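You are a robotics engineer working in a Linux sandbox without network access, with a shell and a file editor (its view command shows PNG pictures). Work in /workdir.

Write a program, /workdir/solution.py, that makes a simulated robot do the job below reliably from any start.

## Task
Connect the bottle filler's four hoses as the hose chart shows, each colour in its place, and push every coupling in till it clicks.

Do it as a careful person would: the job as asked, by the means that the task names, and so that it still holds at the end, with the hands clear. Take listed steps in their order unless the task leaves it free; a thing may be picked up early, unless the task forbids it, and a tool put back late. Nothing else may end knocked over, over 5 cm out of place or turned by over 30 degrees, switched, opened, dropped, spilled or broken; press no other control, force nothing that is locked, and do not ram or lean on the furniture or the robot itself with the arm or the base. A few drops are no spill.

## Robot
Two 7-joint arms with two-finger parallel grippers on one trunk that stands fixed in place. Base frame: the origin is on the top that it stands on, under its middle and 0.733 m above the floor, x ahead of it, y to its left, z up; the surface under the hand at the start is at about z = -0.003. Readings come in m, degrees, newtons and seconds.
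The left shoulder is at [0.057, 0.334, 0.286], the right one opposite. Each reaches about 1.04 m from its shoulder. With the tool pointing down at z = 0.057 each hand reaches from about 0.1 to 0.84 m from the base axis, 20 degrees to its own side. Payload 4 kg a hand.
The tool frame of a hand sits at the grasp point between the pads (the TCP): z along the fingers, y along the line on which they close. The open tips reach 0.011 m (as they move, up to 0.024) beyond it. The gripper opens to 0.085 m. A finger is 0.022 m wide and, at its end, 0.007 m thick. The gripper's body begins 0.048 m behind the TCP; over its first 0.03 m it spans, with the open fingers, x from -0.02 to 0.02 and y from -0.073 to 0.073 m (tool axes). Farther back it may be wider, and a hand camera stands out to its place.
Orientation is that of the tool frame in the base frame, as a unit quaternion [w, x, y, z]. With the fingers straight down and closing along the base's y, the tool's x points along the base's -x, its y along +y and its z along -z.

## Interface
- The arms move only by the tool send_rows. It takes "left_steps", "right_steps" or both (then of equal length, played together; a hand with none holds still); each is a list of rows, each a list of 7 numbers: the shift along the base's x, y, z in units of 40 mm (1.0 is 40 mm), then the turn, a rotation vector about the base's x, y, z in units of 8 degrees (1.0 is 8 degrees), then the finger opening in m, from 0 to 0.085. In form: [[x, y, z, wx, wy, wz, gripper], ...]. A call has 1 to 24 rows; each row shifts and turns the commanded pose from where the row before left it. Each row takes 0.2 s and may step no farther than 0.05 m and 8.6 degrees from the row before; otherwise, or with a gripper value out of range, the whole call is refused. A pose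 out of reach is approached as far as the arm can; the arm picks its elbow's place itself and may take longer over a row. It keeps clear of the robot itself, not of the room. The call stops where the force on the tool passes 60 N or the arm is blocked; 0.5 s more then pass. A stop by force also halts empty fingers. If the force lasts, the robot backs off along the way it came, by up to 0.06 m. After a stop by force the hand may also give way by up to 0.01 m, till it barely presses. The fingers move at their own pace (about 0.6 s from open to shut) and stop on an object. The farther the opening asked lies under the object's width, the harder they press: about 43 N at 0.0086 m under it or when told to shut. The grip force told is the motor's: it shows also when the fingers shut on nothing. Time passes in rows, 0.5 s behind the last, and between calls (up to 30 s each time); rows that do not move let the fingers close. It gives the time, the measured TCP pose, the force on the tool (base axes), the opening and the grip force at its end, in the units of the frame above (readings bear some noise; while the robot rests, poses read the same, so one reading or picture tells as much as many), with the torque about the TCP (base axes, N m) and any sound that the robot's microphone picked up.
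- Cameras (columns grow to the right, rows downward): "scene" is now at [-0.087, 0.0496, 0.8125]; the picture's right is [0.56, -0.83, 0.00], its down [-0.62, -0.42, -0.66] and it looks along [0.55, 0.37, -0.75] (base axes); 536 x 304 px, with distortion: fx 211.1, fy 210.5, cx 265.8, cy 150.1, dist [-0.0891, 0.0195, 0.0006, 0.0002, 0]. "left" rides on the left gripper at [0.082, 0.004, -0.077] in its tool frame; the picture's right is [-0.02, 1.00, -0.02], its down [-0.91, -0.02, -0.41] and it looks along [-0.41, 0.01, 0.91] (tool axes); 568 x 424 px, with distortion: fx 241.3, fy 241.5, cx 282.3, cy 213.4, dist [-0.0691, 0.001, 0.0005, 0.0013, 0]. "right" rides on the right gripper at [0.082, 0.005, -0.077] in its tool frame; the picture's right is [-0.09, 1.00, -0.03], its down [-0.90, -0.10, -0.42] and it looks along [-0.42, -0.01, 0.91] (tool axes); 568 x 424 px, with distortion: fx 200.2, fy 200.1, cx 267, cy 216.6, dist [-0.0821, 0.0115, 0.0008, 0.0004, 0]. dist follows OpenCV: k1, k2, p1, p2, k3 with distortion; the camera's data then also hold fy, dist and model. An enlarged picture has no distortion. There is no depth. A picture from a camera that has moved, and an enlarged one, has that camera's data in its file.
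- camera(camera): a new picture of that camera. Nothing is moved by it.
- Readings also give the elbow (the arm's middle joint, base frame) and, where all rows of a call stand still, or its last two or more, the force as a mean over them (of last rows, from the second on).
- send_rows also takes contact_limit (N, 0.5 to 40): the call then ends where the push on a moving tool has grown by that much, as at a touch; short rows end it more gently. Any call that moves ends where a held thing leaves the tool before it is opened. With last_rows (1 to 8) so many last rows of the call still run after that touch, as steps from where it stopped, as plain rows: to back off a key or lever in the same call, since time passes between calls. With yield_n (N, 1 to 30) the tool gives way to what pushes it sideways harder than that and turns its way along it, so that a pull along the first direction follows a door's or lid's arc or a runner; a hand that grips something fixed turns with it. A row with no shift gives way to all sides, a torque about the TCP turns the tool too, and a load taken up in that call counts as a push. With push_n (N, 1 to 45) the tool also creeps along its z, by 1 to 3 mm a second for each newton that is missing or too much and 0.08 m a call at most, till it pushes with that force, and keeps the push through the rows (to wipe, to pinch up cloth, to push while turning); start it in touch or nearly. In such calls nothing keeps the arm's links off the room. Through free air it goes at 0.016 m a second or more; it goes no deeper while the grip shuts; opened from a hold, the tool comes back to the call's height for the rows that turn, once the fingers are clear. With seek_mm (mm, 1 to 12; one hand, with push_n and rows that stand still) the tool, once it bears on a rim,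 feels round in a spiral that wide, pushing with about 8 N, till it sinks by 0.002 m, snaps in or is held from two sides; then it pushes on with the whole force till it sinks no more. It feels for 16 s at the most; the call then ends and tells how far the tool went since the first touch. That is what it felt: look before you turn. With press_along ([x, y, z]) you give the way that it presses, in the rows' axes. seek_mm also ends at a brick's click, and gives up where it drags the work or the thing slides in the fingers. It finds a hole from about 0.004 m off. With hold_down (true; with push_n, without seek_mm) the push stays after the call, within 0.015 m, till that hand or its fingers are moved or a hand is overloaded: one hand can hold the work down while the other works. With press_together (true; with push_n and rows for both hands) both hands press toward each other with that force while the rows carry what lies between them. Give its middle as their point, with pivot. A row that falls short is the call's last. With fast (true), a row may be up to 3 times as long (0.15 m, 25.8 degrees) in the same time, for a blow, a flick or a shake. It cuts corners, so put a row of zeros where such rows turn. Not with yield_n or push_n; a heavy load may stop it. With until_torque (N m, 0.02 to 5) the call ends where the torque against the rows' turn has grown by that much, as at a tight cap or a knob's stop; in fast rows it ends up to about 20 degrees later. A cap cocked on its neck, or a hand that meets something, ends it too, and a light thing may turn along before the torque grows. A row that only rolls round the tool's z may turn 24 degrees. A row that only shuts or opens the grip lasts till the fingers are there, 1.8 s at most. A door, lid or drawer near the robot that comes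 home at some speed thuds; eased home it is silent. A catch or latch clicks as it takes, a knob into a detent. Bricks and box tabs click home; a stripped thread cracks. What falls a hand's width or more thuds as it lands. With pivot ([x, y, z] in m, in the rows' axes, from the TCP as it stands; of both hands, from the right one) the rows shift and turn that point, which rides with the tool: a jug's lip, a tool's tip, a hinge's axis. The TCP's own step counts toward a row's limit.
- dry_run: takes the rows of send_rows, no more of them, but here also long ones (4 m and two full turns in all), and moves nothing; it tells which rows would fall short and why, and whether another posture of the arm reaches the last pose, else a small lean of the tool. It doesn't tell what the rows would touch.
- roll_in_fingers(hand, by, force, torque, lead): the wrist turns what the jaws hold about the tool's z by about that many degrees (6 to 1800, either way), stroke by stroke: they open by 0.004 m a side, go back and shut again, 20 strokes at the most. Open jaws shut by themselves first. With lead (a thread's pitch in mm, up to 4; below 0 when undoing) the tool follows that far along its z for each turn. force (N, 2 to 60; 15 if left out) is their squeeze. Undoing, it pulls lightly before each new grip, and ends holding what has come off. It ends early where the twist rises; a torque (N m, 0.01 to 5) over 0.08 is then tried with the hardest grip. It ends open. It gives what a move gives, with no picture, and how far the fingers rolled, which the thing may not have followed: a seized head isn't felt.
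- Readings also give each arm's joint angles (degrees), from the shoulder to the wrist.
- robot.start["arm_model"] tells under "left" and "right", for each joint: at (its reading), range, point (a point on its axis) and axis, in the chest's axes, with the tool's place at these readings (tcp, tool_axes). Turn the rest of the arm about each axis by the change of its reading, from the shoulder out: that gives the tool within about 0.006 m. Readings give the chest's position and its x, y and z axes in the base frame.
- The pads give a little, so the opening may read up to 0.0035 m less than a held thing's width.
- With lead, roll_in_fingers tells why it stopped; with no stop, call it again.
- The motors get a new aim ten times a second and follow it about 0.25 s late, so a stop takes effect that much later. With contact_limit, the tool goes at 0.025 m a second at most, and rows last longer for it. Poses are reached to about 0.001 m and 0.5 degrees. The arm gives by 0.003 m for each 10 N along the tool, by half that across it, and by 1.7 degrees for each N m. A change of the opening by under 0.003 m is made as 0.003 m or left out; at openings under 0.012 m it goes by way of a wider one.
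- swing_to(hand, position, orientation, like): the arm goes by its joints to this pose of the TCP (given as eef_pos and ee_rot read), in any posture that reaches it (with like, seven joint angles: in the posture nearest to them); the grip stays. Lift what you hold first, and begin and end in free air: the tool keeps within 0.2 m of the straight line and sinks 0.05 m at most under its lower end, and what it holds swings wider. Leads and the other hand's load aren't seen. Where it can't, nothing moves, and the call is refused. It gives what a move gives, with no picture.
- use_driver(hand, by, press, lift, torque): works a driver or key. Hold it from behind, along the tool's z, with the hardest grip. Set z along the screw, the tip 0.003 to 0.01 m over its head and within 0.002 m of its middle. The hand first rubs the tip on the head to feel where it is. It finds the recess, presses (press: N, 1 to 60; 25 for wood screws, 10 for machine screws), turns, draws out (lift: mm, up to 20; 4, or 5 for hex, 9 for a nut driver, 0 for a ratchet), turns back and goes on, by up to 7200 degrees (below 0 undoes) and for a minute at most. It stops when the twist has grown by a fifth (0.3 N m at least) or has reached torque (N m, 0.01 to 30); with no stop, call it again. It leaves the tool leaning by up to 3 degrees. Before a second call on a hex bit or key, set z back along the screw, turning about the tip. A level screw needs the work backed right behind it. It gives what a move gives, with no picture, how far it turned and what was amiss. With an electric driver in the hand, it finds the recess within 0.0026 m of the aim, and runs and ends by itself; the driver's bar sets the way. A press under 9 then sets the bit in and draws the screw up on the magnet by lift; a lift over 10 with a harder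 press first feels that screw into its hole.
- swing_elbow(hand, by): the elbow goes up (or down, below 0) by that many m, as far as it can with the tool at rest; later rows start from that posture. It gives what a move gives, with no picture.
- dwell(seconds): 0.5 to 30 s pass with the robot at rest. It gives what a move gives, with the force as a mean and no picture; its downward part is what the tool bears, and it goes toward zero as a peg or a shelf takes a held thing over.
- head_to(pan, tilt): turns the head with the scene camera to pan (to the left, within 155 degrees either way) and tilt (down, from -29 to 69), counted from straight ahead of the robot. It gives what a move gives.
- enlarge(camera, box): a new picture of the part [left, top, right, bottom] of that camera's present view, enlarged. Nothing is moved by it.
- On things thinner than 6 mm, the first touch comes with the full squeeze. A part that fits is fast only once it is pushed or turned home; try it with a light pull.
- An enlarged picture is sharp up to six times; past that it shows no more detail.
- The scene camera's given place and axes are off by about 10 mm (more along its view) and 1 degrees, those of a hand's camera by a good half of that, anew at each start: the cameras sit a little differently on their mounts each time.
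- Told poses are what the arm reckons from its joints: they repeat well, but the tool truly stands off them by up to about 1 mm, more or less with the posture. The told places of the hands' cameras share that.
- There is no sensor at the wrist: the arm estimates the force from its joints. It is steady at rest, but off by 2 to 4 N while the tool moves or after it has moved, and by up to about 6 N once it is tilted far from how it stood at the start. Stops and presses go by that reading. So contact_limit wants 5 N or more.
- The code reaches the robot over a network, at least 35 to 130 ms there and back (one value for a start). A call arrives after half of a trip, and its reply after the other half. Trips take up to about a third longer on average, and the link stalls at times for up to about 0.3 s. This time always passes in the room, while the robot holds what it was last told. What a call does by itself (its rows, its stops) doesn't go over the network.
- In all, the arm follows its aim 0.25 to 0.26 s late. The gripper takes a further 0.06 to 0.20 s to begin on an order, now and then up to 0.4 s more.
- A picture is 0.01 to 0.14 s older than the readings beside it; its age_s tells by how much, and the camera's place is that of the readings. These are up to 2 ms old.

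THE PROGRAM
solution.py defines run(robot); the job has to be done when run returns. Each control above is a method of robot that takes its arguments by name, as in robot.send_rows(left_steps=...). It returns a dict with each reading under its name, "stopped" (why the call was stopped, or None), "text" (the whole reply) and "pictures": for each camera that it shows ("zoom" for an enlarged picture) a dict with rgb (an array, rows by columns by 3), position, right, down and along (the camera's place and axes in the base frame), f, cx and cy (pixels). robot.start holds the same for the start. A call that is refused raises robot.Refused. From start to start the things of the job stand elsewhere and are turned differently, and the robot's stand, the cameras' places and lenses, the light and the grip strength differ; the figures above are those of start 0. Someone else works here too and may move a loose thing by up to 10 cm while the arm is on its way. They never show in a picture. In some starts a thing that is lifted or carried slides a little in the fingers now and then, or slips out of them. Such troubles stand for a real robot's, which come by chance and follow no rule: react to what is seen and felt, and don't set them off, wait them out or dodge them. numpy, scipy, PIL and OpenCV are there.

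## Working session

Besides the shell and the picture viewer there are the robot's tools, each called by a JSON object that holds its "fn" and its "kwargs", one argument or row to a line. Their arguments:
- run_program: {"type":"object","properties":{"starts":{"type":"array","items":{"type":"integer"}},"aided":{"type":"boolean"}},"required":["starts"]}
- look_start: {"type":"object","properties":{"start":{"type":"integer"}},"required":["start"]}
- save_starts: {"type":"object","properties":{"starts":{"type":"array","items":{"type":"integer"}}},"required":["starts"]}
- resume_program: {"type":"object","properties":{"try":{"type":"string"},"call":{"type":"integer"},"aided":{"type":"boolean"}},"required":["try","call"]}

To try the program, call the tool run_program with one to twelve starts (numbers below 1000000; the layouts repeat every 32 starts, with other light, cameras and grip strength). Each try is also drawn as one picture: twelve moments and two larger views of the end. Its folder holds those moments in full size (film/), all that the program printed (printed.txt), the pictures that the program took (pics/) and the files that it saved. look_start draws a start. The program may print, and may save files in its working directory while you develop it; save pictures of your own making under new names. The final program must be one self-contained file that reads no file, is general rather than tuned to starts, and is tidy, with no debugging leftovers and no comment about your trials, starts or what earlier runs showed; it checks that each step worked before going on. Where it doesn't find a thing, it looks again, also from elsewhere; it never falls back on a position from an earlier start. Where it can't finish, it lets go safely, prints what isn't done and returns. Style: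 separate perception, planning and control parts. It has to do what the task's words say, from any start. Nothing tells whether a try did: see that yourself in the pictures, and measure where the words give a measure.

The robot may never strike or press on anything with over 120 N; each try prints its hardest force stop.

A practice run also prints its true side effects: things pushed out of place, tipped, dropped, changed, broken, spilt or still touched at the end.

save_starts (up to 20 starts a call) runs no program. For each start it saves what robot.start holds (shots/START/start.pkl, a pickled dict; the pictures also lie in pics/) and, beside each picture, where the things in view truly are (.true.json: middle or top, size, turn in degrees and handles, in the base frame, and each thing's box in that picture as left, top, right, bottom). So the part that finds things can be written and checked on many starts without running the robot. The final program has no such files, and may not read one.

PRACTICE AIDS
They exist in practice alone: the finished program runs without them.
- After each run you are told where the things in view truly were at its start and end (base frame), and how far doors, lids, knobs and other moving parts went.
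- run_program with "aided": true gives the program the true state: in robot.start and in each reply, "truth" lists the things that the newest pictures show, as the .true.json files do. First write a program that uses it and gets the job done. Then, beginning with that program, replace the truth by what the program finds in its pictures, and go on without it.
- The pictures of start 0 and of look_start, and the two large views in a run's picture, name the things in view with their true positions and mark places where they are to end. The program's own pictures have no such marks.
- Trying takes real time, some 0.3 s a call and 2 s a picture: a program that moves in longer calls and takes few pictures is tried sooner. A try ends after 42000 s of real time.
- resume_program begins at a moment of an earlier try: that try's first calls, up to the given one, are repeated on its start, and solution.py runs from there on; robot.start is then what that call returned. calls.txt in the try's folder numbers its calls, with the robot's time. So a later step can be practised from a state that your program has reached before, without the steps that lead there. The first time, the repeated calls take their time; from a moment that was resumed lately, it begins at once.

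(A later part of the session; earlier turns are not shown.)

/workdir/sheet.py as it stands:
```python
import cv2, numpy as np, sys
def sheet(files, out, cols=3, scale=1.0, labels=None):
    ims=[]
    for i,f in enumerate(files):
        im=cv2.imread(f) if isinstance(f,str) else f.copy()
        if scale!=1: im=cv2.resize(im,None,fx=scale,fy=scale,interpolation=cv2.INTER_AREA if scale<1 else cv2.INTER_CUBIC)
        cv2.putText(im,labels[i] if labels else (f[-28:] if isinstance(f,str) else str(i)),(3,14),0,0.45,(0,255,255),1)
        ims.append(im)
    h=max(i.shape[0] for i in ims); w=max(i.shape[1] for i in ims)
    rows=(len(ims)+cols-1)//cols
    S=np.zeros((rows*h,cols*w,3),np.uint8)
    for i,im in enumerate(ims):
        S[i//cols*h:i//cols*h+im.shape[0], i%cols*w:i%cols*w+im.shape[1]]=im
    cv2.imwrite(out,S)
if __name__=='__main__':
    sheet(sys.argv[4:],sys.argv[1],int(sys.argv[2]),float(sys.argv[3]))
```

View /workdir/tmp/a.png

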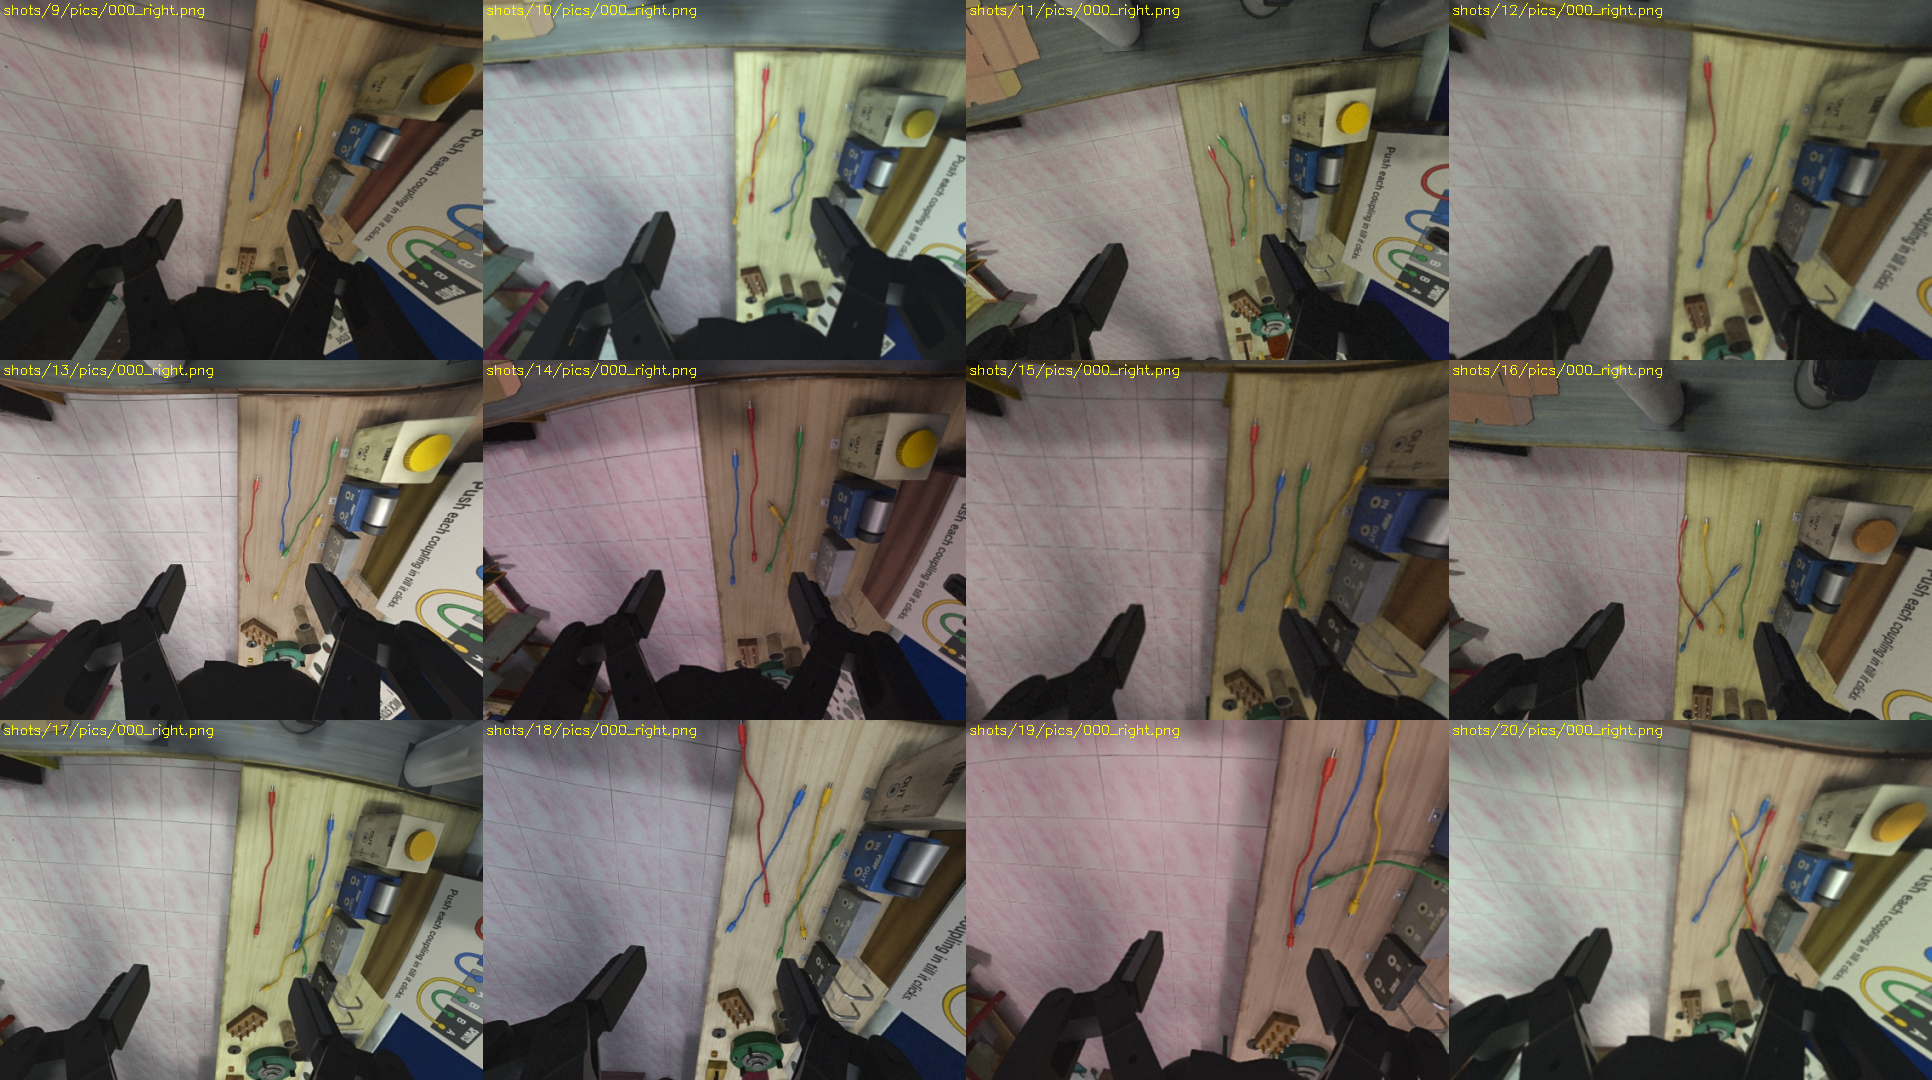

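View /workdir/tmp/b.png

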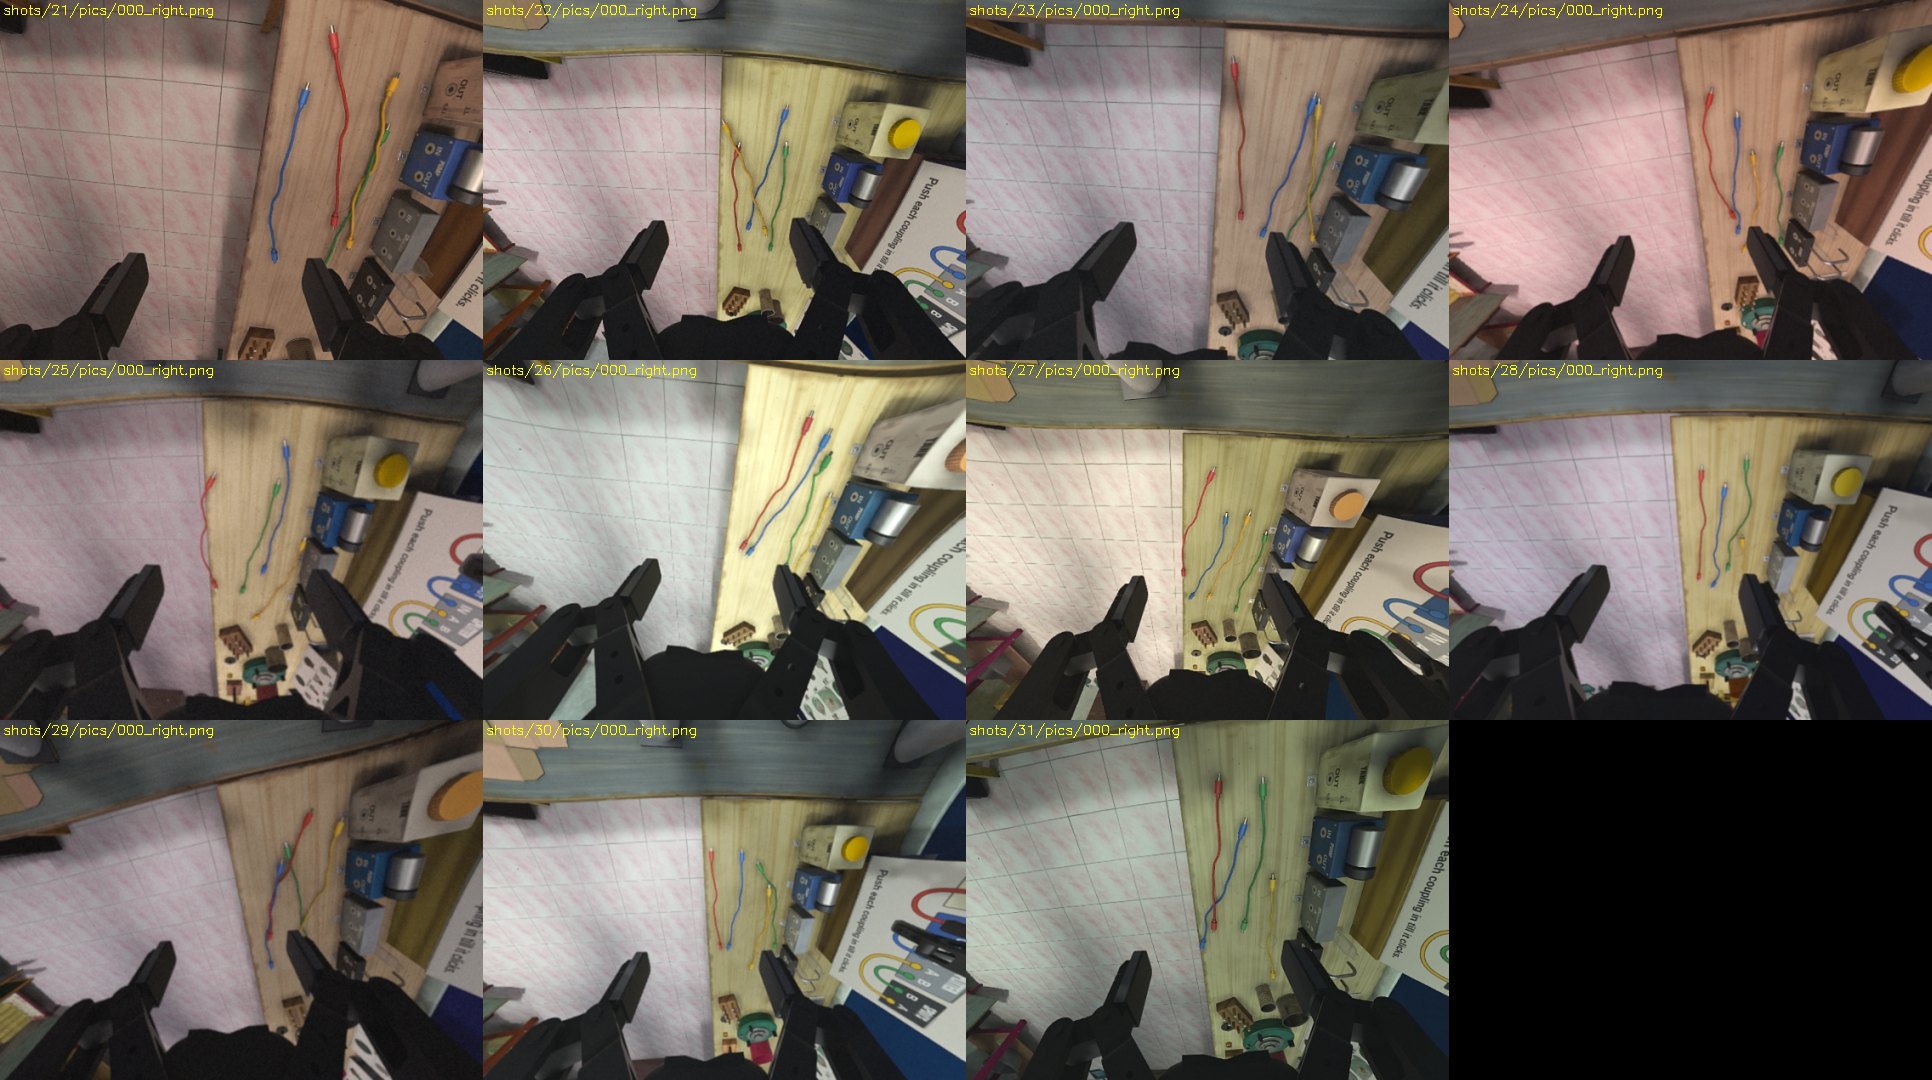

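View /workdir/tmp/c.png

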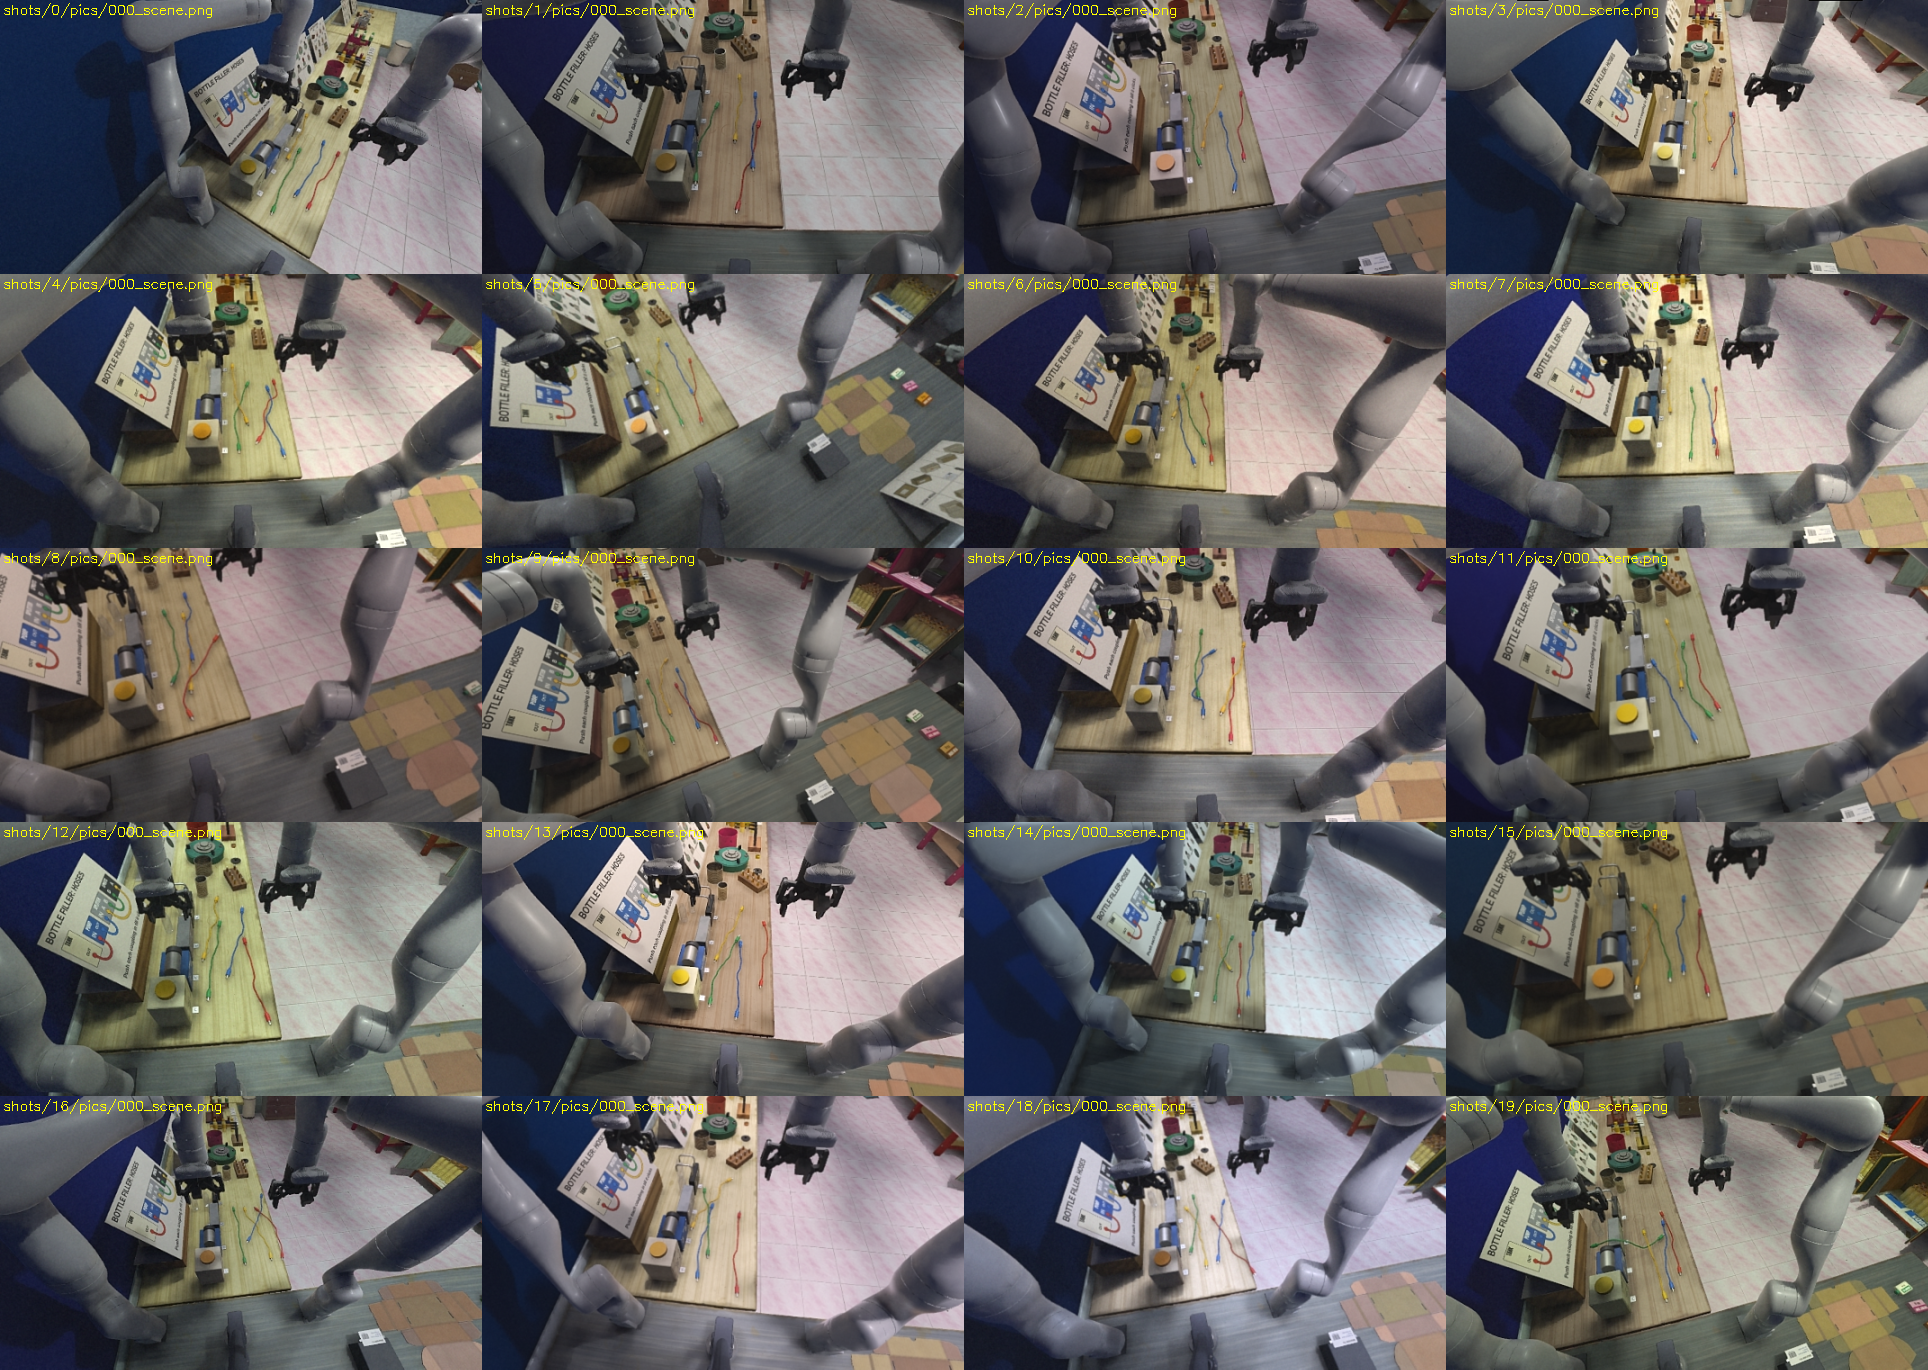

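```bash
cd /workdir; mkdir -p dev; cat > dev/base0.py <<'E'
import numpy as np, cv2, pickle, os
from scipy.spatial.transform import Rotation as Rot
def q2R(q): return Rot.from_quat([q[1],q[2],q[3],q[0]]).as_matrix()
def R2q(R):
    q=Rot.from_matrix(R).as_quat(); return [float(q[3]),float(q[0]),float(q[1]),float(q[2])]
def unit(v): v=np.asarray(v,float); return v/np.linalg.norm(v)
def toolR(head, tilt, roll=0):
    a=np.radians(head); t=np.radians(tilt)
    d=np.array([np.cos(a),np.sin(a),0]); up=np.array([0,0,1.])
    z=d*np.sin(t)-up*np.cos(t); x=-d*np.cos(t)-up*np.sin(t)
    R=np.column_stack([x,np.cross(z,x),z])
    return Rot.from_rotvec(d*np.radians(roll)).as_matrix()@R
class Arm:
    def __init__(s,robot,side): s.r=robot; s.side=side; s.last=robot.start; s.g=0.085; s.sync()
    def sync(s): s.p=np.array(s.last[s.side+'_eef_pos']); s.R=q2R(s.last[s.side+'_ee_rot'])
    def move(s,p=None,R=None,g=None,step=0.04,turn=8,still=0,**kw):
        p=s.p if p is None else np.array(p,float); R=s.R if R is None else R
        if g is not None: s.g=g
        dp=p-s.p; w=np.degrees(Rot.from_matrix(R@s.R.T).as_rotvec())
        n=max(1,int(np.ceil(max(np.linalg.norm(dp)/step,np.linalg.norm(w)/turn))))
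        rows=[[*map(float,dp/n/0.04),*map(float,w/n/8),s.g]]*n+[[0,0,0,0,0,0,s.g]]*still
        for i in range(0,len(rows),24):
            s.last=s.r.send_rows(**{s.side+'_steps':rows[i:i+24]},**kw)
            if s.last['stopped']: print('STOP',s.last['stopped']); break
        s.sync()
        print('move',np.round(p,4),'->',s.p,s.last[s.side+'_joint angles'],s.last[s.side+'_force'],s.last[s.side+'_width'],list(s.last['pictures']))
        return s.last
E
cat dev/base0.py > solution.py; cat >> solution.py <<'E'
def run(robot):
    print(os.getcwd(), os.listdir('.'), [a for a in dir(robot)])
    A=Arm(robot,'right')
    r=A.move([0.36,-0.05,0.25],toolR(90,10)); print(r['text']); print({k:v for k,v in r.items() if k not in('pictures','text')})
    robot.enlarge(camera='right',box=[100,0,468,276])
    r=A.move([0.52,0.05,0.3],toolR(90,50))
    r=robot.enlarge(camera='right',box=[100,80,468,356]); print(r['text'], {k:(v if k!='rgb' else v.shape) for k,v in r['pictures']['zoom'].items()})
    for x in [0.3,0.45,0.6,0.72]:
        A.move([x,0.10,0.10],toolR(90,30))
        robot.enlarge(camera='right',box=[150,100,400,287])
    A.move([0.45,-0.05,0.3],toolR(90,0))
    robot.head_to(pan=-10,tilt=40)
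    robot.enlarge(camera='scene',box=[200,80,340,200])
    A.move([0.45,-0.05,0.3],toolR(0,0))
    robot.enlarge(camera='scene',box=[200,80,340,200])
    A.move([0.35,0.0,0.06],toolR(0,0))
    robot.enlarge(camera='right',box=[150,100,400,287])
E
```

```text
(no output)
```

{"fn": "run_program", "kwargs": {
  "starts": [0],
  "aided": true
}}

```text
start 0: the program ran to its end; ended at 22 s after 19 calls; force stops 0; side effects: none; picture: runs/004_start0/film.png
truly, at the start (base frame, m): red hose middle [0.508, -0.047, 0.002]; red hose coupling middle [0.329, -0.034, 0.006], turned 90.0 degrees; red hose coupling middle [0.688, -0.066, 0.006], turned -96.0 degrees; blue hose middle [0.538, 0.018, 0.002]; blue hose coupling middle [0.357, 0.035, 0.006], turned 82.0 degrees; blue hose coupling middle [0.718, 0.025, 0.006], turned -86.0 degrees; yellow hose middle [0.698, 0.161, 0.003]; yellow hose coupling middle [0.517, 0.151, 0.005], turned -89.0 degrees; green hose middle [0.412, 0.109, 0.002]; green hose coupling middle [0.232, 0.089, 0.006], turned -84.0 degrees; green hose coupling middle [0.593, 0.119, 0.006], turned 92.0 degrees; hose chart middle [0.514, 0.464, 0.261], turned 0.0 degrees
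truly, at the end (base frame, m): red hose middle [0.508, -0.047, 0.002]; red hose coupling middle [0.329, -0.034, 0.006], turned 90.0 degrees; red hose coupling middle [0.688, -0.066, 0.006], turned -96.0 degrees; blue hose middle [0.538, 0.018, 0.002]; blue hose coupling middle [0.357, 0.035, 0.006], turned 82.0 degrees; blue hose coupling middle [0.718, 0.025, 0.006], turned -86.0 degrees; yellow hose middle [0.698, 0.161, 0.003]; yellow hose coupling middle [0.517, 0.151, 0.005], turned -89.0 degrees; yellow hose coupling middle [0.878, 0.185, 0.005], turned 98.0 degrees; green hose middle [0.412, 0.109, 0.002]; green hose coupling middle [0.232, 0.089, 0.006], turned -84.0 degrees; green hose coupling middle [0.593, 0.119, 0.006], turned 92.0 degrees; hose chart middle [0.514, 0.464, 0.261], turned 0.0 degrees
, 0.035, 0.006], 'size': [0.017, 0.017, 0.05], 'yaw': 82.0, 'tilt': 90, 'foot_top_z': [-0.003, 0.014]}, {'name': 'blue hose coupling', 'centre': [0.718, 0.025, 0.006], 'size': [0.017, 0.017, 0.05], 'yaw': -86.0, 'tilt': 90, 'foot_top_z': [-0.003, 0.014]}, {'name': 'yellow hose', 'centre': [0.698, 0.161, 0.003], 'corners': [[0.542, 0.151, 0.005], [0.853, 0.182, 0.005], [0.853, 0.182, 0.005], [0.542, 0.151, 0.005]], 'top_z': 0.006}, {'name': 'yellow hose coupling', 'centre': [0.517, 0.151, 0.005], 'size': [0.017, 0.017, 0.05], 'yaw': -89.0, 'tilt': 90, 'foot_top_z': [-0.006, 0.016]}, {'name': 'green hose', 'centre': [0.412, 0.109, 0.002], 'corners': [[0.257, 0.092, 0.006], [0.568, 0.119, 0.006], [0.568, 0.119, 0.006], [0.257, 0.092, 0.006]], 'top_z': 0.006}, {'name': 'green hose coupling', 'centre': [0.232, 0.089, 0.006], 'size': [0.017, 0.017, 0.05], 'yaw': -84.0, 'tilt': 90, 'foot_top_z': [-0.003, 0.014]}, {'name': 'green hose coupling', 'centre': [0.593, 0.119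, 0.006], 'size': [0.017, 0.017, 0.05], 'yaw': 92.0, 'tilt': 90, 'foot_top_z': [-0.003, 0.014]}, {'name': 'hose chart', 'centre': [0.514, 0.464, 0.261], 'size': [0.453, 0.208, 0.286], 'yaw': 0.0, 'tilt': 0, 'foot_top_z': [0.117, 0.404]}]}
move [0.52 0.05 0.3 ] -> [0.4593 0.011  0.2798] [3.8, 93.9, -149.3, 95.1, 93.4, 114.7, 175.6] [1.2, 1.3, 2.0] 0.0853 []
1.35 times; it has an f, cx and cy of its own {'position': array([ 0.4531, -0.0995,  0.2963]), 'right': array([-0.995 ,  0.0589,  0.0803]), 'down': array([0.099 , 0.4993, 0.8608]), 'along': array([ 0.0106,  0.8644, -0.5027]), 'f': 270.9, 'cx': 255.6, 'cy': 209.0, 'age_s': 0.034, 'rgb': (421, 568, 3)}
move [0.3 0.1 0.1] -> [0.3004 0.0999 0.1006] [10.9, 100.9, -117.1, 119.6, 104.9, 94.8, 146.5] [-0.7, 0.8, 1.6] 0.0853 []
move [0.45 0.1  0.1 ] -> [0.4479 0.1    0.0996] [2.1, 99.8, -116.3, 97.8, 100.1, 87.5, 174.9] [-0.1, 0.0, 2.2] 0.0853 []
move [0.6 0.1 0.1] -> [0.4559 0.1001 0.0996] [-1.7, 91.6, -104.8, 96.2, 92.0, 74.9, 175.7] [-3.7, 0.4, 2.7] 0.0853 []
move [0.72 0.1  0.1 ] -> [0.4558 0.1002 0.0996] [-1.7, 91.6, -104.8, 96.3, 92.0, 74.9, 175.7] [-3.8, 0.4, 2.7] 0.0853 []
move [ 0.45 -0.05  0.3 ] -> [ 0.449  -0.0148  0.2523] [5.2, 78.5, -124.1, 83.6, 81.8, 117.4, 174.9] [1.1, 2.2, -0.5] 0.0853 []
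move [ 0.45 -0.05  0.3 ] -> [ 0.4501 -0.0492  0.3002] [-1.7, 51.7, -90.6, 75.0, 52.3, 99.7, 103.4] [-0.7, -0.3, 0.2] 0.0853 []
move [0.35 0.   0.06] -> [3.498e-01 1.000e-04 5.960e-02] [8.2, 65.1, -75.3, 105.4, 68.9, 70.4, 73.1] [-0.9, -0.3, 1.5] 0.0853 []
```

```bash
cd /workdir; ls -R runs/004_start0; cut -c1-400 runs/004_start0/printed.txt | head -30; cat runs/004_start0/calls.txt | cut -c1-200; python3 sheet.py tmp/a.png 3 1 runs/004_start0/pics/*zoom.png
```

```text
runs/004_start0:
calls.txt
film
film.png
pics
printed.txt
solution.py

runs/004_start0/film:
00_0s.png
01_0s.png
02_5s.png
03_5s.png
04_5s.png
05_12s.png
06_12s.png
07_20s.png
08_20s.png
09_20s.png
10_22s.png
11_22s.png

runs/004_start0/pics:
000_left.json
000_left.png
000_right.json
000_right.png
000_scene.json
000_scene.png
002_zoom.json
002_zoom.png
005_zoom.json
005_zoom.png
007_zoom.json
007_zoom.png
009_zoom.json
009_zoom.png
012_zoom.json
012_zoom.png
014_zoom.json
014_zoom.png
017_zoom.json
017_zoom.png
020_zoom.json
020_zoom.png
022_zoom.json
022_zoom.png
/workdir/runs/004_start0 ['.link', 'solution.py', 'printed.txt', 'pics'] ['Refused', '__class__', '__copy__', '__deepcopy__', '__delattr__', '__dict__', '__dir__', '__doc__', '__eq__', '__firstlineno__', '__format__', '__ge__', '__getattr__', '__getattribute__', '__getstate__', '__gt__', '__hash__', '__init__', '__init_subclass__', '__le__', '__lt__', '__module__', '__ne__', '__new__', '__reduce__
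move [ 0.36 -0.05  0.25] -> [ 0.3594 -0.0503  0.2499] [-12.5, 54.9, -102.5, 102.1, 53.8, 83.0, 175.5] [0.0, 1.7, 0.3] 0.0853 []
time: 3.6
left_eef_pos: [0.4001, 0.2274, 0.4013]
left_ee_rot: [0.001, -0.001, 1.0, 0.0]
left_force: [-0.1, -0.2, 0.0]
left_moment: [0.02, -0.03, -0.01]
left_width: 0.0853
left_grasp_force: 0.1
left_joint angles: [-40.2, 19.7, -80.6, 81.9, 19.6, 94.4, 141.7]
left_elbow: [0.1569, 0.4259, 0.684]
right_eef_pos: [0.3594, -0.0503, 0.2499]
right_ee_rot: [-0.061, 0.706, -0.703, -0.062]
right_force: [0.0, 1.7, 0.3]
right_moment: [-0.13, 0.13, 0.06]
right_width: 0.0853
right_grasp_force: 0.1
right_joint angles: [-12.5, 54.9, -102.5, 102.1, 53.8, 83.0, 175.5]
right_elbow: [0.3901, -0.4161, 0.5329]
right joints allow a turn about the tool's z of: [360.0, -20.0]
chest position: [0.0001, 0.0, 0.2857]
chest axes: [[1.0, 0.0, 0.0], [0.0, 1.0, 0.0], [0.0, 0.0, 1.0]]
head pan, tilt: [34.2, 48.6]
{'stopped': None, 'time': 3.6, 'left_eef_pos': [0.4001, 0.2274, 0.4013], 'left_ee_rot': [0.001, -0.001, 1.0, 0.0], 'left_force': [-0.1, -0.2, 0.0], 'left_moment': [0.02, -0.03, -0.01], 'left_width': 0.0853, 'left_grasp_force': 0.1, 'left_joint angles': [-40.2, 19.7, -80.6, 81.9, 19.6, 94.4, 141.7], 'left_elbow': [0.1569, 0.4259, 0.684], 'right_eef_pos': [0.3594, -0.0503, 0.2499], 'right_ee_rot': [
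move [0.52 0.05 0.3 ] -> [0.4593 0.011  0.2798] [3.8, 93.9, -149.3, 95.1, 93.4, 114.7, 175.6] [1.2, 1.3, 2.0] 0.0853 []
1.35 times; it has an f, cx and cy of its own {'position': array([ 0.4531, -0.0995,  0.2963]), 'right': array([-0.995 ,  0.0589,  0.0803]), 'down': array([0.099 , 0.4993, 0.8608]), 'along': array([ 0.0106,  0.8644, -0.5027]), 'f': 270.9, 'cx': 255.6, 'cy': 209.0, 'age_s': 0.034, 'rgb': (421, 568, 3)}
move [0.3 0.1 0.1] -> [0.3004 0.0999 0.1006] [10.9, 100.9, -117.1, 119.6, 104.9, 94.8, 146.5] [-0.7, 0.8, 1.6] 0.0853 []
move [0.45 0.1  0.1 ] -> [0.4479 0.1    0.0996] [2.1, 99.8, -116.3, 97.8, 100.1, 87.5, 174.9] [-0.1, 0.0, 2.2] 0.0853 []
move [0.6 0.1 0.1] -> [0.4559 0.1001 0.0996] [-1.7, 91.6, -104.8, 96.2, 92.0, 74.9, 175.7] [-3.7, 0.4, 2.7] 0.0853 []
move [0.72 0.1  0.1 ] -> [0.4558 0.1002 0.0996] [-1.7, 91.6, -104.8, 96.3, 92.0, 74.9, 175.7] [-3.8, 0.4, 2.7] 0.0853 []
1 3.6 s send_rows
2 3.7 s enlarge
3 5.4 s send_rows
4 5.5 s enlarge
5 8.2 s send_rows
6 8.2 s enlarge
7 10.3 s send_rows
8 10.3 s enlarge
9 12.5 s send_rows
10 12.5 s enlarge
11 13.3 s send_rows
12 13.3 s enlarge
13 15.1 s send_rows
14 16.6 s head_to
15 16.6 s enlarge
16 19.6 s send_rows
17 19.6 s enlarge
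18 21.6 s send_rows
19 21.6 s enlarge
```

View /workdir/tmp/a.png

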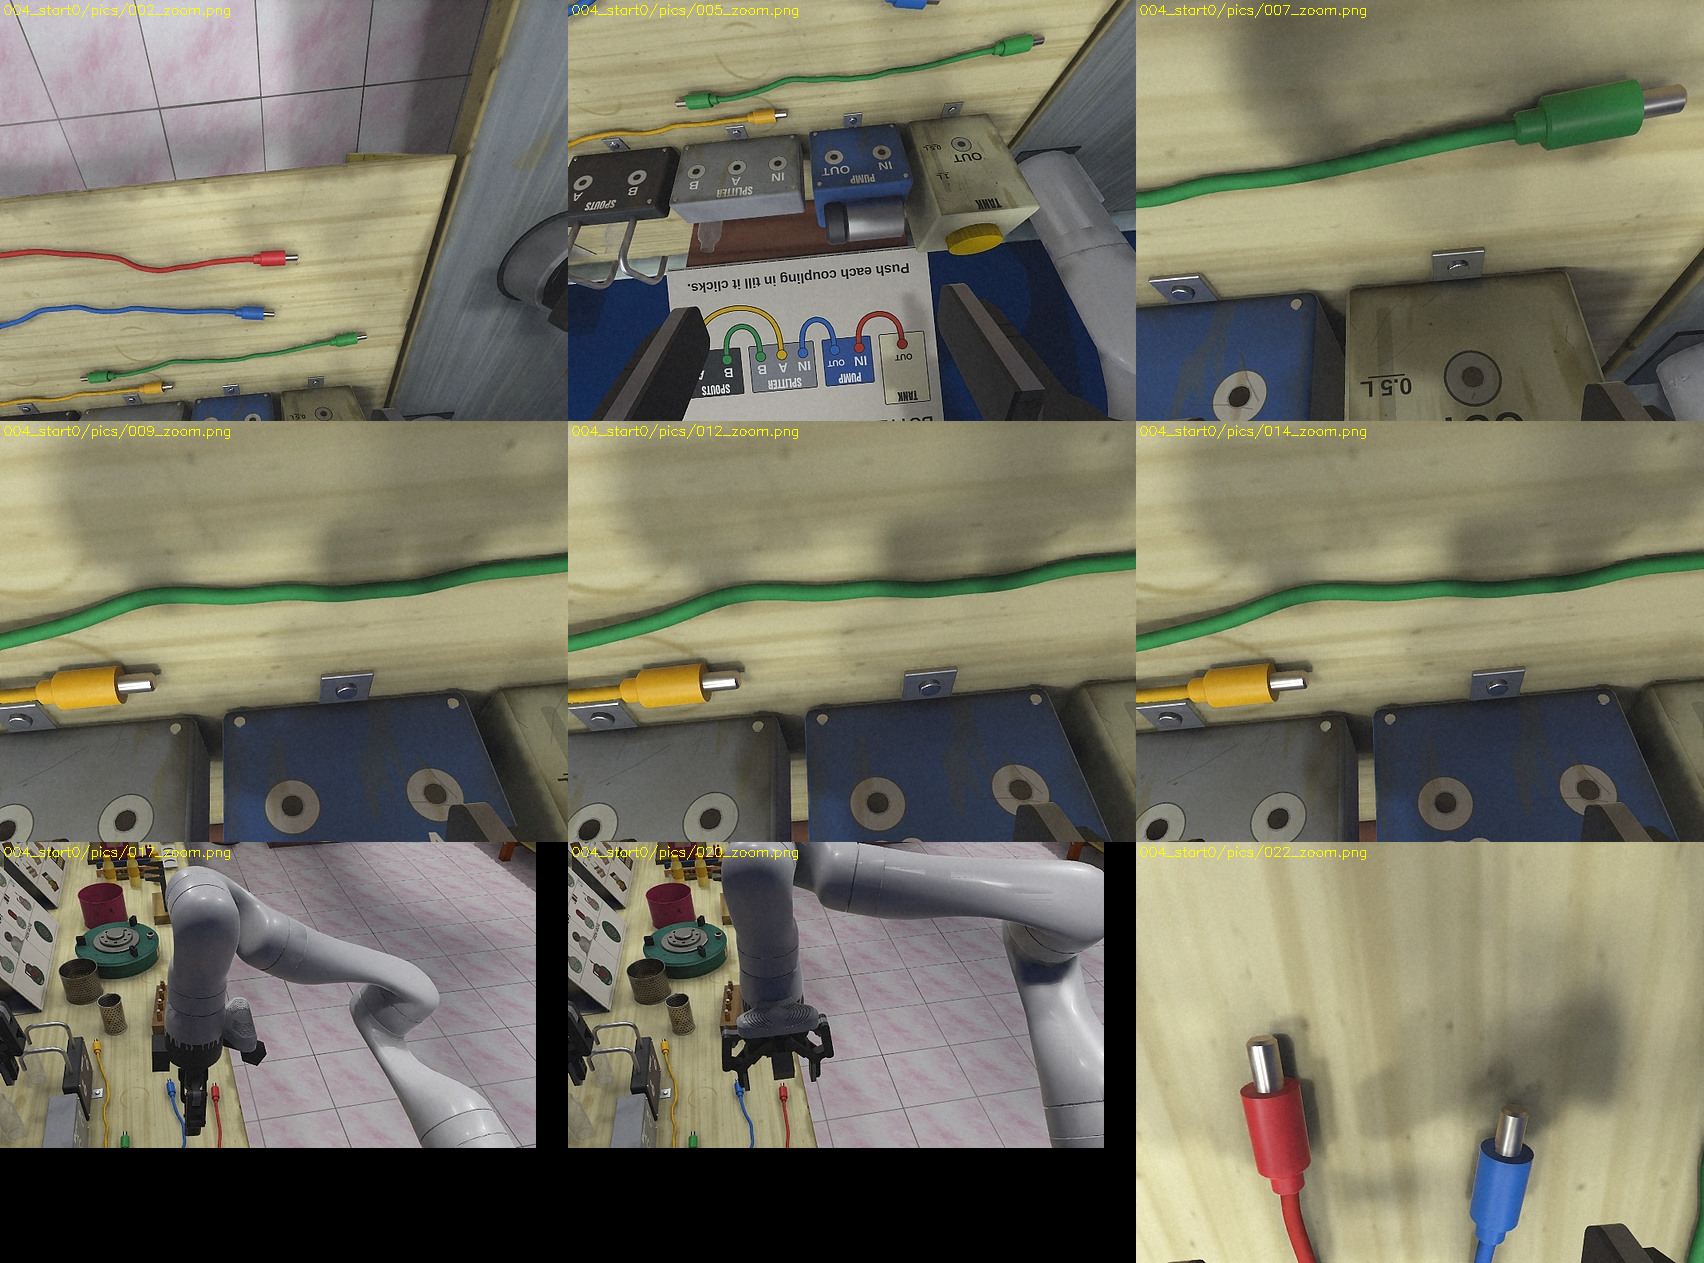

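{"fn": "save_starts", "kwargs": {
  "starts": [32,33,51,61,64,83,93,1003]
}}

```text
shots/32: start.pkl, pics/000_scene.true.json, pics/000_right.true.json, pics/000_left.true.json
shots/33: start.pkl, pics/000_scene.true.json, pics/000_right.true.json, pics/000_left.true.json
shots/51: start.pkl, pics/000_scene.true.json, pics/000_right.true.json, pics/000_left.true.json
shots/61: start.pkl, pics/000_scene.true.json, pics/000_right.true.json, pics/000_left.true.json
shots/64: start.pkl, pics/000_scene.true.json, pics/000_right.true.json, pics/000_left.true.json
shots/83: start.pkl, pics/000_scene.true.json, pics/000_right.true.json, pics/000_left.true.json
shots/93: start.pkl, pics/000_scene.true.json, pics/000_right.true.json, pics/000_left.true.json
shots/1003: start.pkl, pics/000_scene.true.json, pics/000_right.true.json, pics/000_left.true.json
```

```bash
cd /workdir; python3 - <<'E'
import json,pickle
for s in [0,32,64,1,33,19,51,83,29,61,93,11,1003]:
    T={}
    for c in ['scene','left','right']:
        for t in json.load(open(f'shots/{s}/pics/000_{c}.true.json'))['things']:
            T[(t['name'],tuple(t['centre']))]=t
    d=pickle.load(open(f'shots/{s}/start.pkl','rb'))
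    o=f"{s} "
    for k in sorted(T):
        t=T[k]
        if 'coupling' in k[0]: o+=f"{k[0][0]}({k[1][0]*1000:.0f},{k[1][1]*1000:.0f},{k[1][2]*1000:.0f};{t['yaw']:.0f}) "; sz=t['size']
        elif 'chart' in k[0]: o+=f"CH{k[1]},{t['yaw']} "
    print(o,sz)
import numpy as np
np.set_printoptions(precision=3,suppress=True,linewidth=200)
from scipy.spatial.transform import Rotation as Rot
for s in [0,1,2]:
  d=pickle.load(open(f'shots/{s}/start.pkl','rb'))
  for side in ['left','right']:
    m=d['arm_model'][side]
    R=np.eye(3); t=np.zeros(3); P=[];A=[]
    for i in range(7):
        p=np.array(m['point'][i]); a=np.array(m['axis'][i]); P.append(R@p+t); A.append(R@a)
        Ri=Rot.from_rotvec(a*np.radians(-m['at'][i])).as_matrix()
        t=t+R@(p-Ri@p); R=R@Ri
    print(side,np.array(P).ravel(),np.round(np.array(A).ravel()),R@m['tcp']+t,(R@np.array(m['tool_axes']).T).ravel())
L=[];
for s in range(32):
  d=pickle.load(open(f'shots/{s}/start.pkl','rb'))
  L.append(d['left_eef_pos']+d['right_eef_pos']+d['left_joint angles']+d['right_joint angles']+[d['pictures'][c]['f'] for c in ['scene','left','right']])
L=np.array(L); print(L.min(0)); print(L.max(0))
E
```

```text
0 b(357,35,6;82) b(718,25,6;-86) g(232,89,6;-84) g(593,119,6;92) CH(0.514, 0.464, 0.261),0.0 r(329,-34,6;90) r(688,-66,6;-96) y(517,151,5;-89)  [0.017, 0.017, 0.05]
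32 b(357,34,6;82) b(718,25,6;-86) g(232,89,6;-84) g(593,118,6;92) CH(0.514, 0.464, 0.261),0.0 r(329,-34,6;90) r(688,-66,6;-96) y(517,150,5;-89) y(878,185,5;98)  [0.017, 0.017, 0.05]
64 b(357,35,6;82) g(232,89,6;-84) g(593,119,6;92) CH(0.514, 0.464, 0.261),0.0 r(329,-34,6;90) r(688,-66,6;-96) y(517,151,5;-89)  [0.017, 0.017, 0.05]
1 b(412,-20,1;-51) b(772,-15,0;91) g(340,172,2;103) g(696,143,0;-104) CH(0.541, 0.47, 0.243),3.0 r(254,20,0;83) r(609,-35,0;-103) y(526,52,0;94) y(886,64,0;103)  [0.016, 0.016, 0.048]
33 b(412,-20,1;-51) b(772,-15,0;91) g(340,172,2;103) g(696,143,0;-104) CH(0.541, 0.47, 0.243),3.0 r(254,20,0;83) r(609,-35,0;-103) y(526,52,0;94) y(886,64,0;103)  [0.016, 0.016, 0.048]
19 b(298,-65,0;94) b(657,-91,0;-93) g(533,235,66;-33) g(565,-67,1;-134) CH(0.523, 0.389, 0.242),1.0 r(362,-113,0;87) r(722,-95,0;-79) y(259,-30,0;-83) y(614,13,1;100)  [0.016, 0.016, 0.049]
51 b(298,-65,0;94) b(657,-91,0;-93) g(533,235,66;-33) g(565,-67,1;-134) CH(0.523, 0.389, 0.242),1.0 r(362,-113,0;87) r(722,-95,0;-79) y(259,-30,0;-83) y(614,13,1;100)  [0.016, 0.016, 0.049]
83 b(298,-65,0;94) b(657,-91,0;-93) g(533,235,66;-33) g(565,-67,1;-134) CH(0.523, 0.389, 0.242),1.0 r(362,-113,0;87) r(722,-95,0;-79) y(259,-30,0;-83) y(614,13,1;100)  [0.016, 0.016, 0.049]
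29 b(394,198,3;35) b(748,178,2;-82) g(351,215,3;118) g(696,313,2;-74) CH(0.494, 0.667, 0.246),6.0 r(279,263,2;56) r(618,170,3;-80) y(304,344,2;76) y(644,250,3;-98)  [0.015, 0.015, 0.046]
61 b(394,198,3;35) b(748,178,2;-82) g(351,215,3;118) g(696,313,2;-74) CH(0.494, 0.667, 0.246),6.0 r(279,263,2;56) r(618,170,3;-80) y(304,344,2;76) y(644,250,3;-98)  [0.015, 0.015, 0.046]
93 b(394,198,3;35) b(748,178,2;-82) g(351,215,3;118) g(696,313,2;-74) CH(0.494, 0.667, 0.246),6.0 r(279,263,2;56) r(618,170,3;-80) y(304,344,2;76) y(644,250,3;-98)  [0.015, 0.015, 0.046]
11 b(262,-38,2;-67) b(593,105,2;114) g(344,-96,3;-56) g(684,-18,3;82) CH(0.517, 0.377, 0.25),4.0 r(376,-128,3;-77) r(727,-59,3;94) y(473,-2,3;-95) y(829,51,3;149)  [0.016, 0.016, 0.048]
1003 b(263,-38,2;-67) b(593,105,2;114) g(344,-96,3;-56) g(684,-18,3;82) CH(0.517, 0.377, 0.25),4.0 r(376,-127,3;-77) r(727,-59,3;94) y(473,-2,3;-95) y(829,51,3;149)  [0.016, 0.016, 0.048]
left [ 0.06   0.33  -0.128  0.06   0.335 -0.     0.06   0.342  0.21   0.06   0.335  0.421  0.06   0.329  0.629  0.06   0.329  0.735  0.06   0.329  0.903] [ 0.  0. -1. -0.  1.  0. -0. -0.  1. -0.  1. -0. -0.  0.  1. -0.  1. -0. -0.  0.  1.] [0.06  0.329 1.045] [-1.  0. -0. -0. -1.  0. -0.  0.  1.]
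right [ 0.06  -0.33  -0.128  0.06  -0.335  0.     0.06  -0.342  0.21   0.06  -0.335  0.421  0.06  -0.329  0.629  0.06  -0.329  0.735  0.06  -0.329  0.903] [ 0.  0.  1. -0.  1.  0.  0. -0. -1. -0.  1.  0.  0.  0. -1.  0.  1.  0.  0.  0. -1.] [ 0.06  -0.329  1.045] [-1. -0. -0.  0. -1. -0. -0. -0.  1.]
left [ 0.06   0.33  -0.128  0.06   0.335  0.     0.06   0.342  0.21   0.06   0.335  0.421  0.06   0.329  0.629  0.06   0.329  0.735  0.06   0.329  0.903] [ 0.  0. -1.  0.  1.  0.  0.  0.  1.  0.  1.  0.  0.  0.  1. -0.  1. -0.  0.  0.  1.] [0.06  0.329 1.045] [-1.  0.  0. -0. -1.  0.  0.  0.  1.]
right [ 0.06  -0.33  -0.128  0.06  -0.335  0.     0.06  -0.342  0.21   0.06  -0.335  0.421  0.06  -0.329  0.629  0.06  -0.329  0.735  0.06  -0.329  0.903] [ 0.  0.  1. -0.  1.  0.  0. -0. -1. -0.  1. -0.  0. -0. -1. -0.  1. -0.  0. -0. -1.] [ 0.06  -0.329  1.045] [-1.  0. -0. -0. -1.  0. -0.  0.  1.]
left [ 0.06   0.33  -0.128  0.06   0.335  0.     0.06   0.342  0.21   0.06   0.335  0.421  0.06   0.329  0.629  0.06   0.329  0.735  0.06   0.329  0.903] [ 0.  0. -1.  0.  1.  0. -0.  0.  1. -0.  1.  0. -0. -0.  1. -0.  1. -0.  0. -0.  1.] [0.06  0.329 1.045] [-1.  0.  0. -0. -1. -0.  0. -0.  1.]
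right [ 0.06  -0.33  -0.128  0.06  -0.335  0.     0.06  -0.342  0.21   0.06  -0.335  0.421  0.06  -0.329  0.629  0.06  -0.329  0.735  0.06  -0.329  0.903] [ 0.  0.  1. -0.  1.  0. -0.  0. -1.  0.  1. -0. -0. -0. -1.  0.  1. -0. -0. -0. -1.] [ 0.06  -0.328  1.045] [-1.  0.  0. -0. -1.  0.  0.  0.  1.]
[   0.336    0.066    0.308    0.31    -0.284    0.308  -50.8      0.7    -96.8     52.2     -8.6     75.6   -146.1    -40.7    -38.5    -76.8     67.9     -0.1     79.3    122.7    201.9    171.8
  178.2  ]
[  0.538   0.478   0.42    0.492   0.063   0.427  41.2    35.2    53.8    94.9    34.2    97.2   155.2   131.2    31.8    83.1    99.2    34.5   100.2   154.6   292.3   298.2   253.9  ]
```

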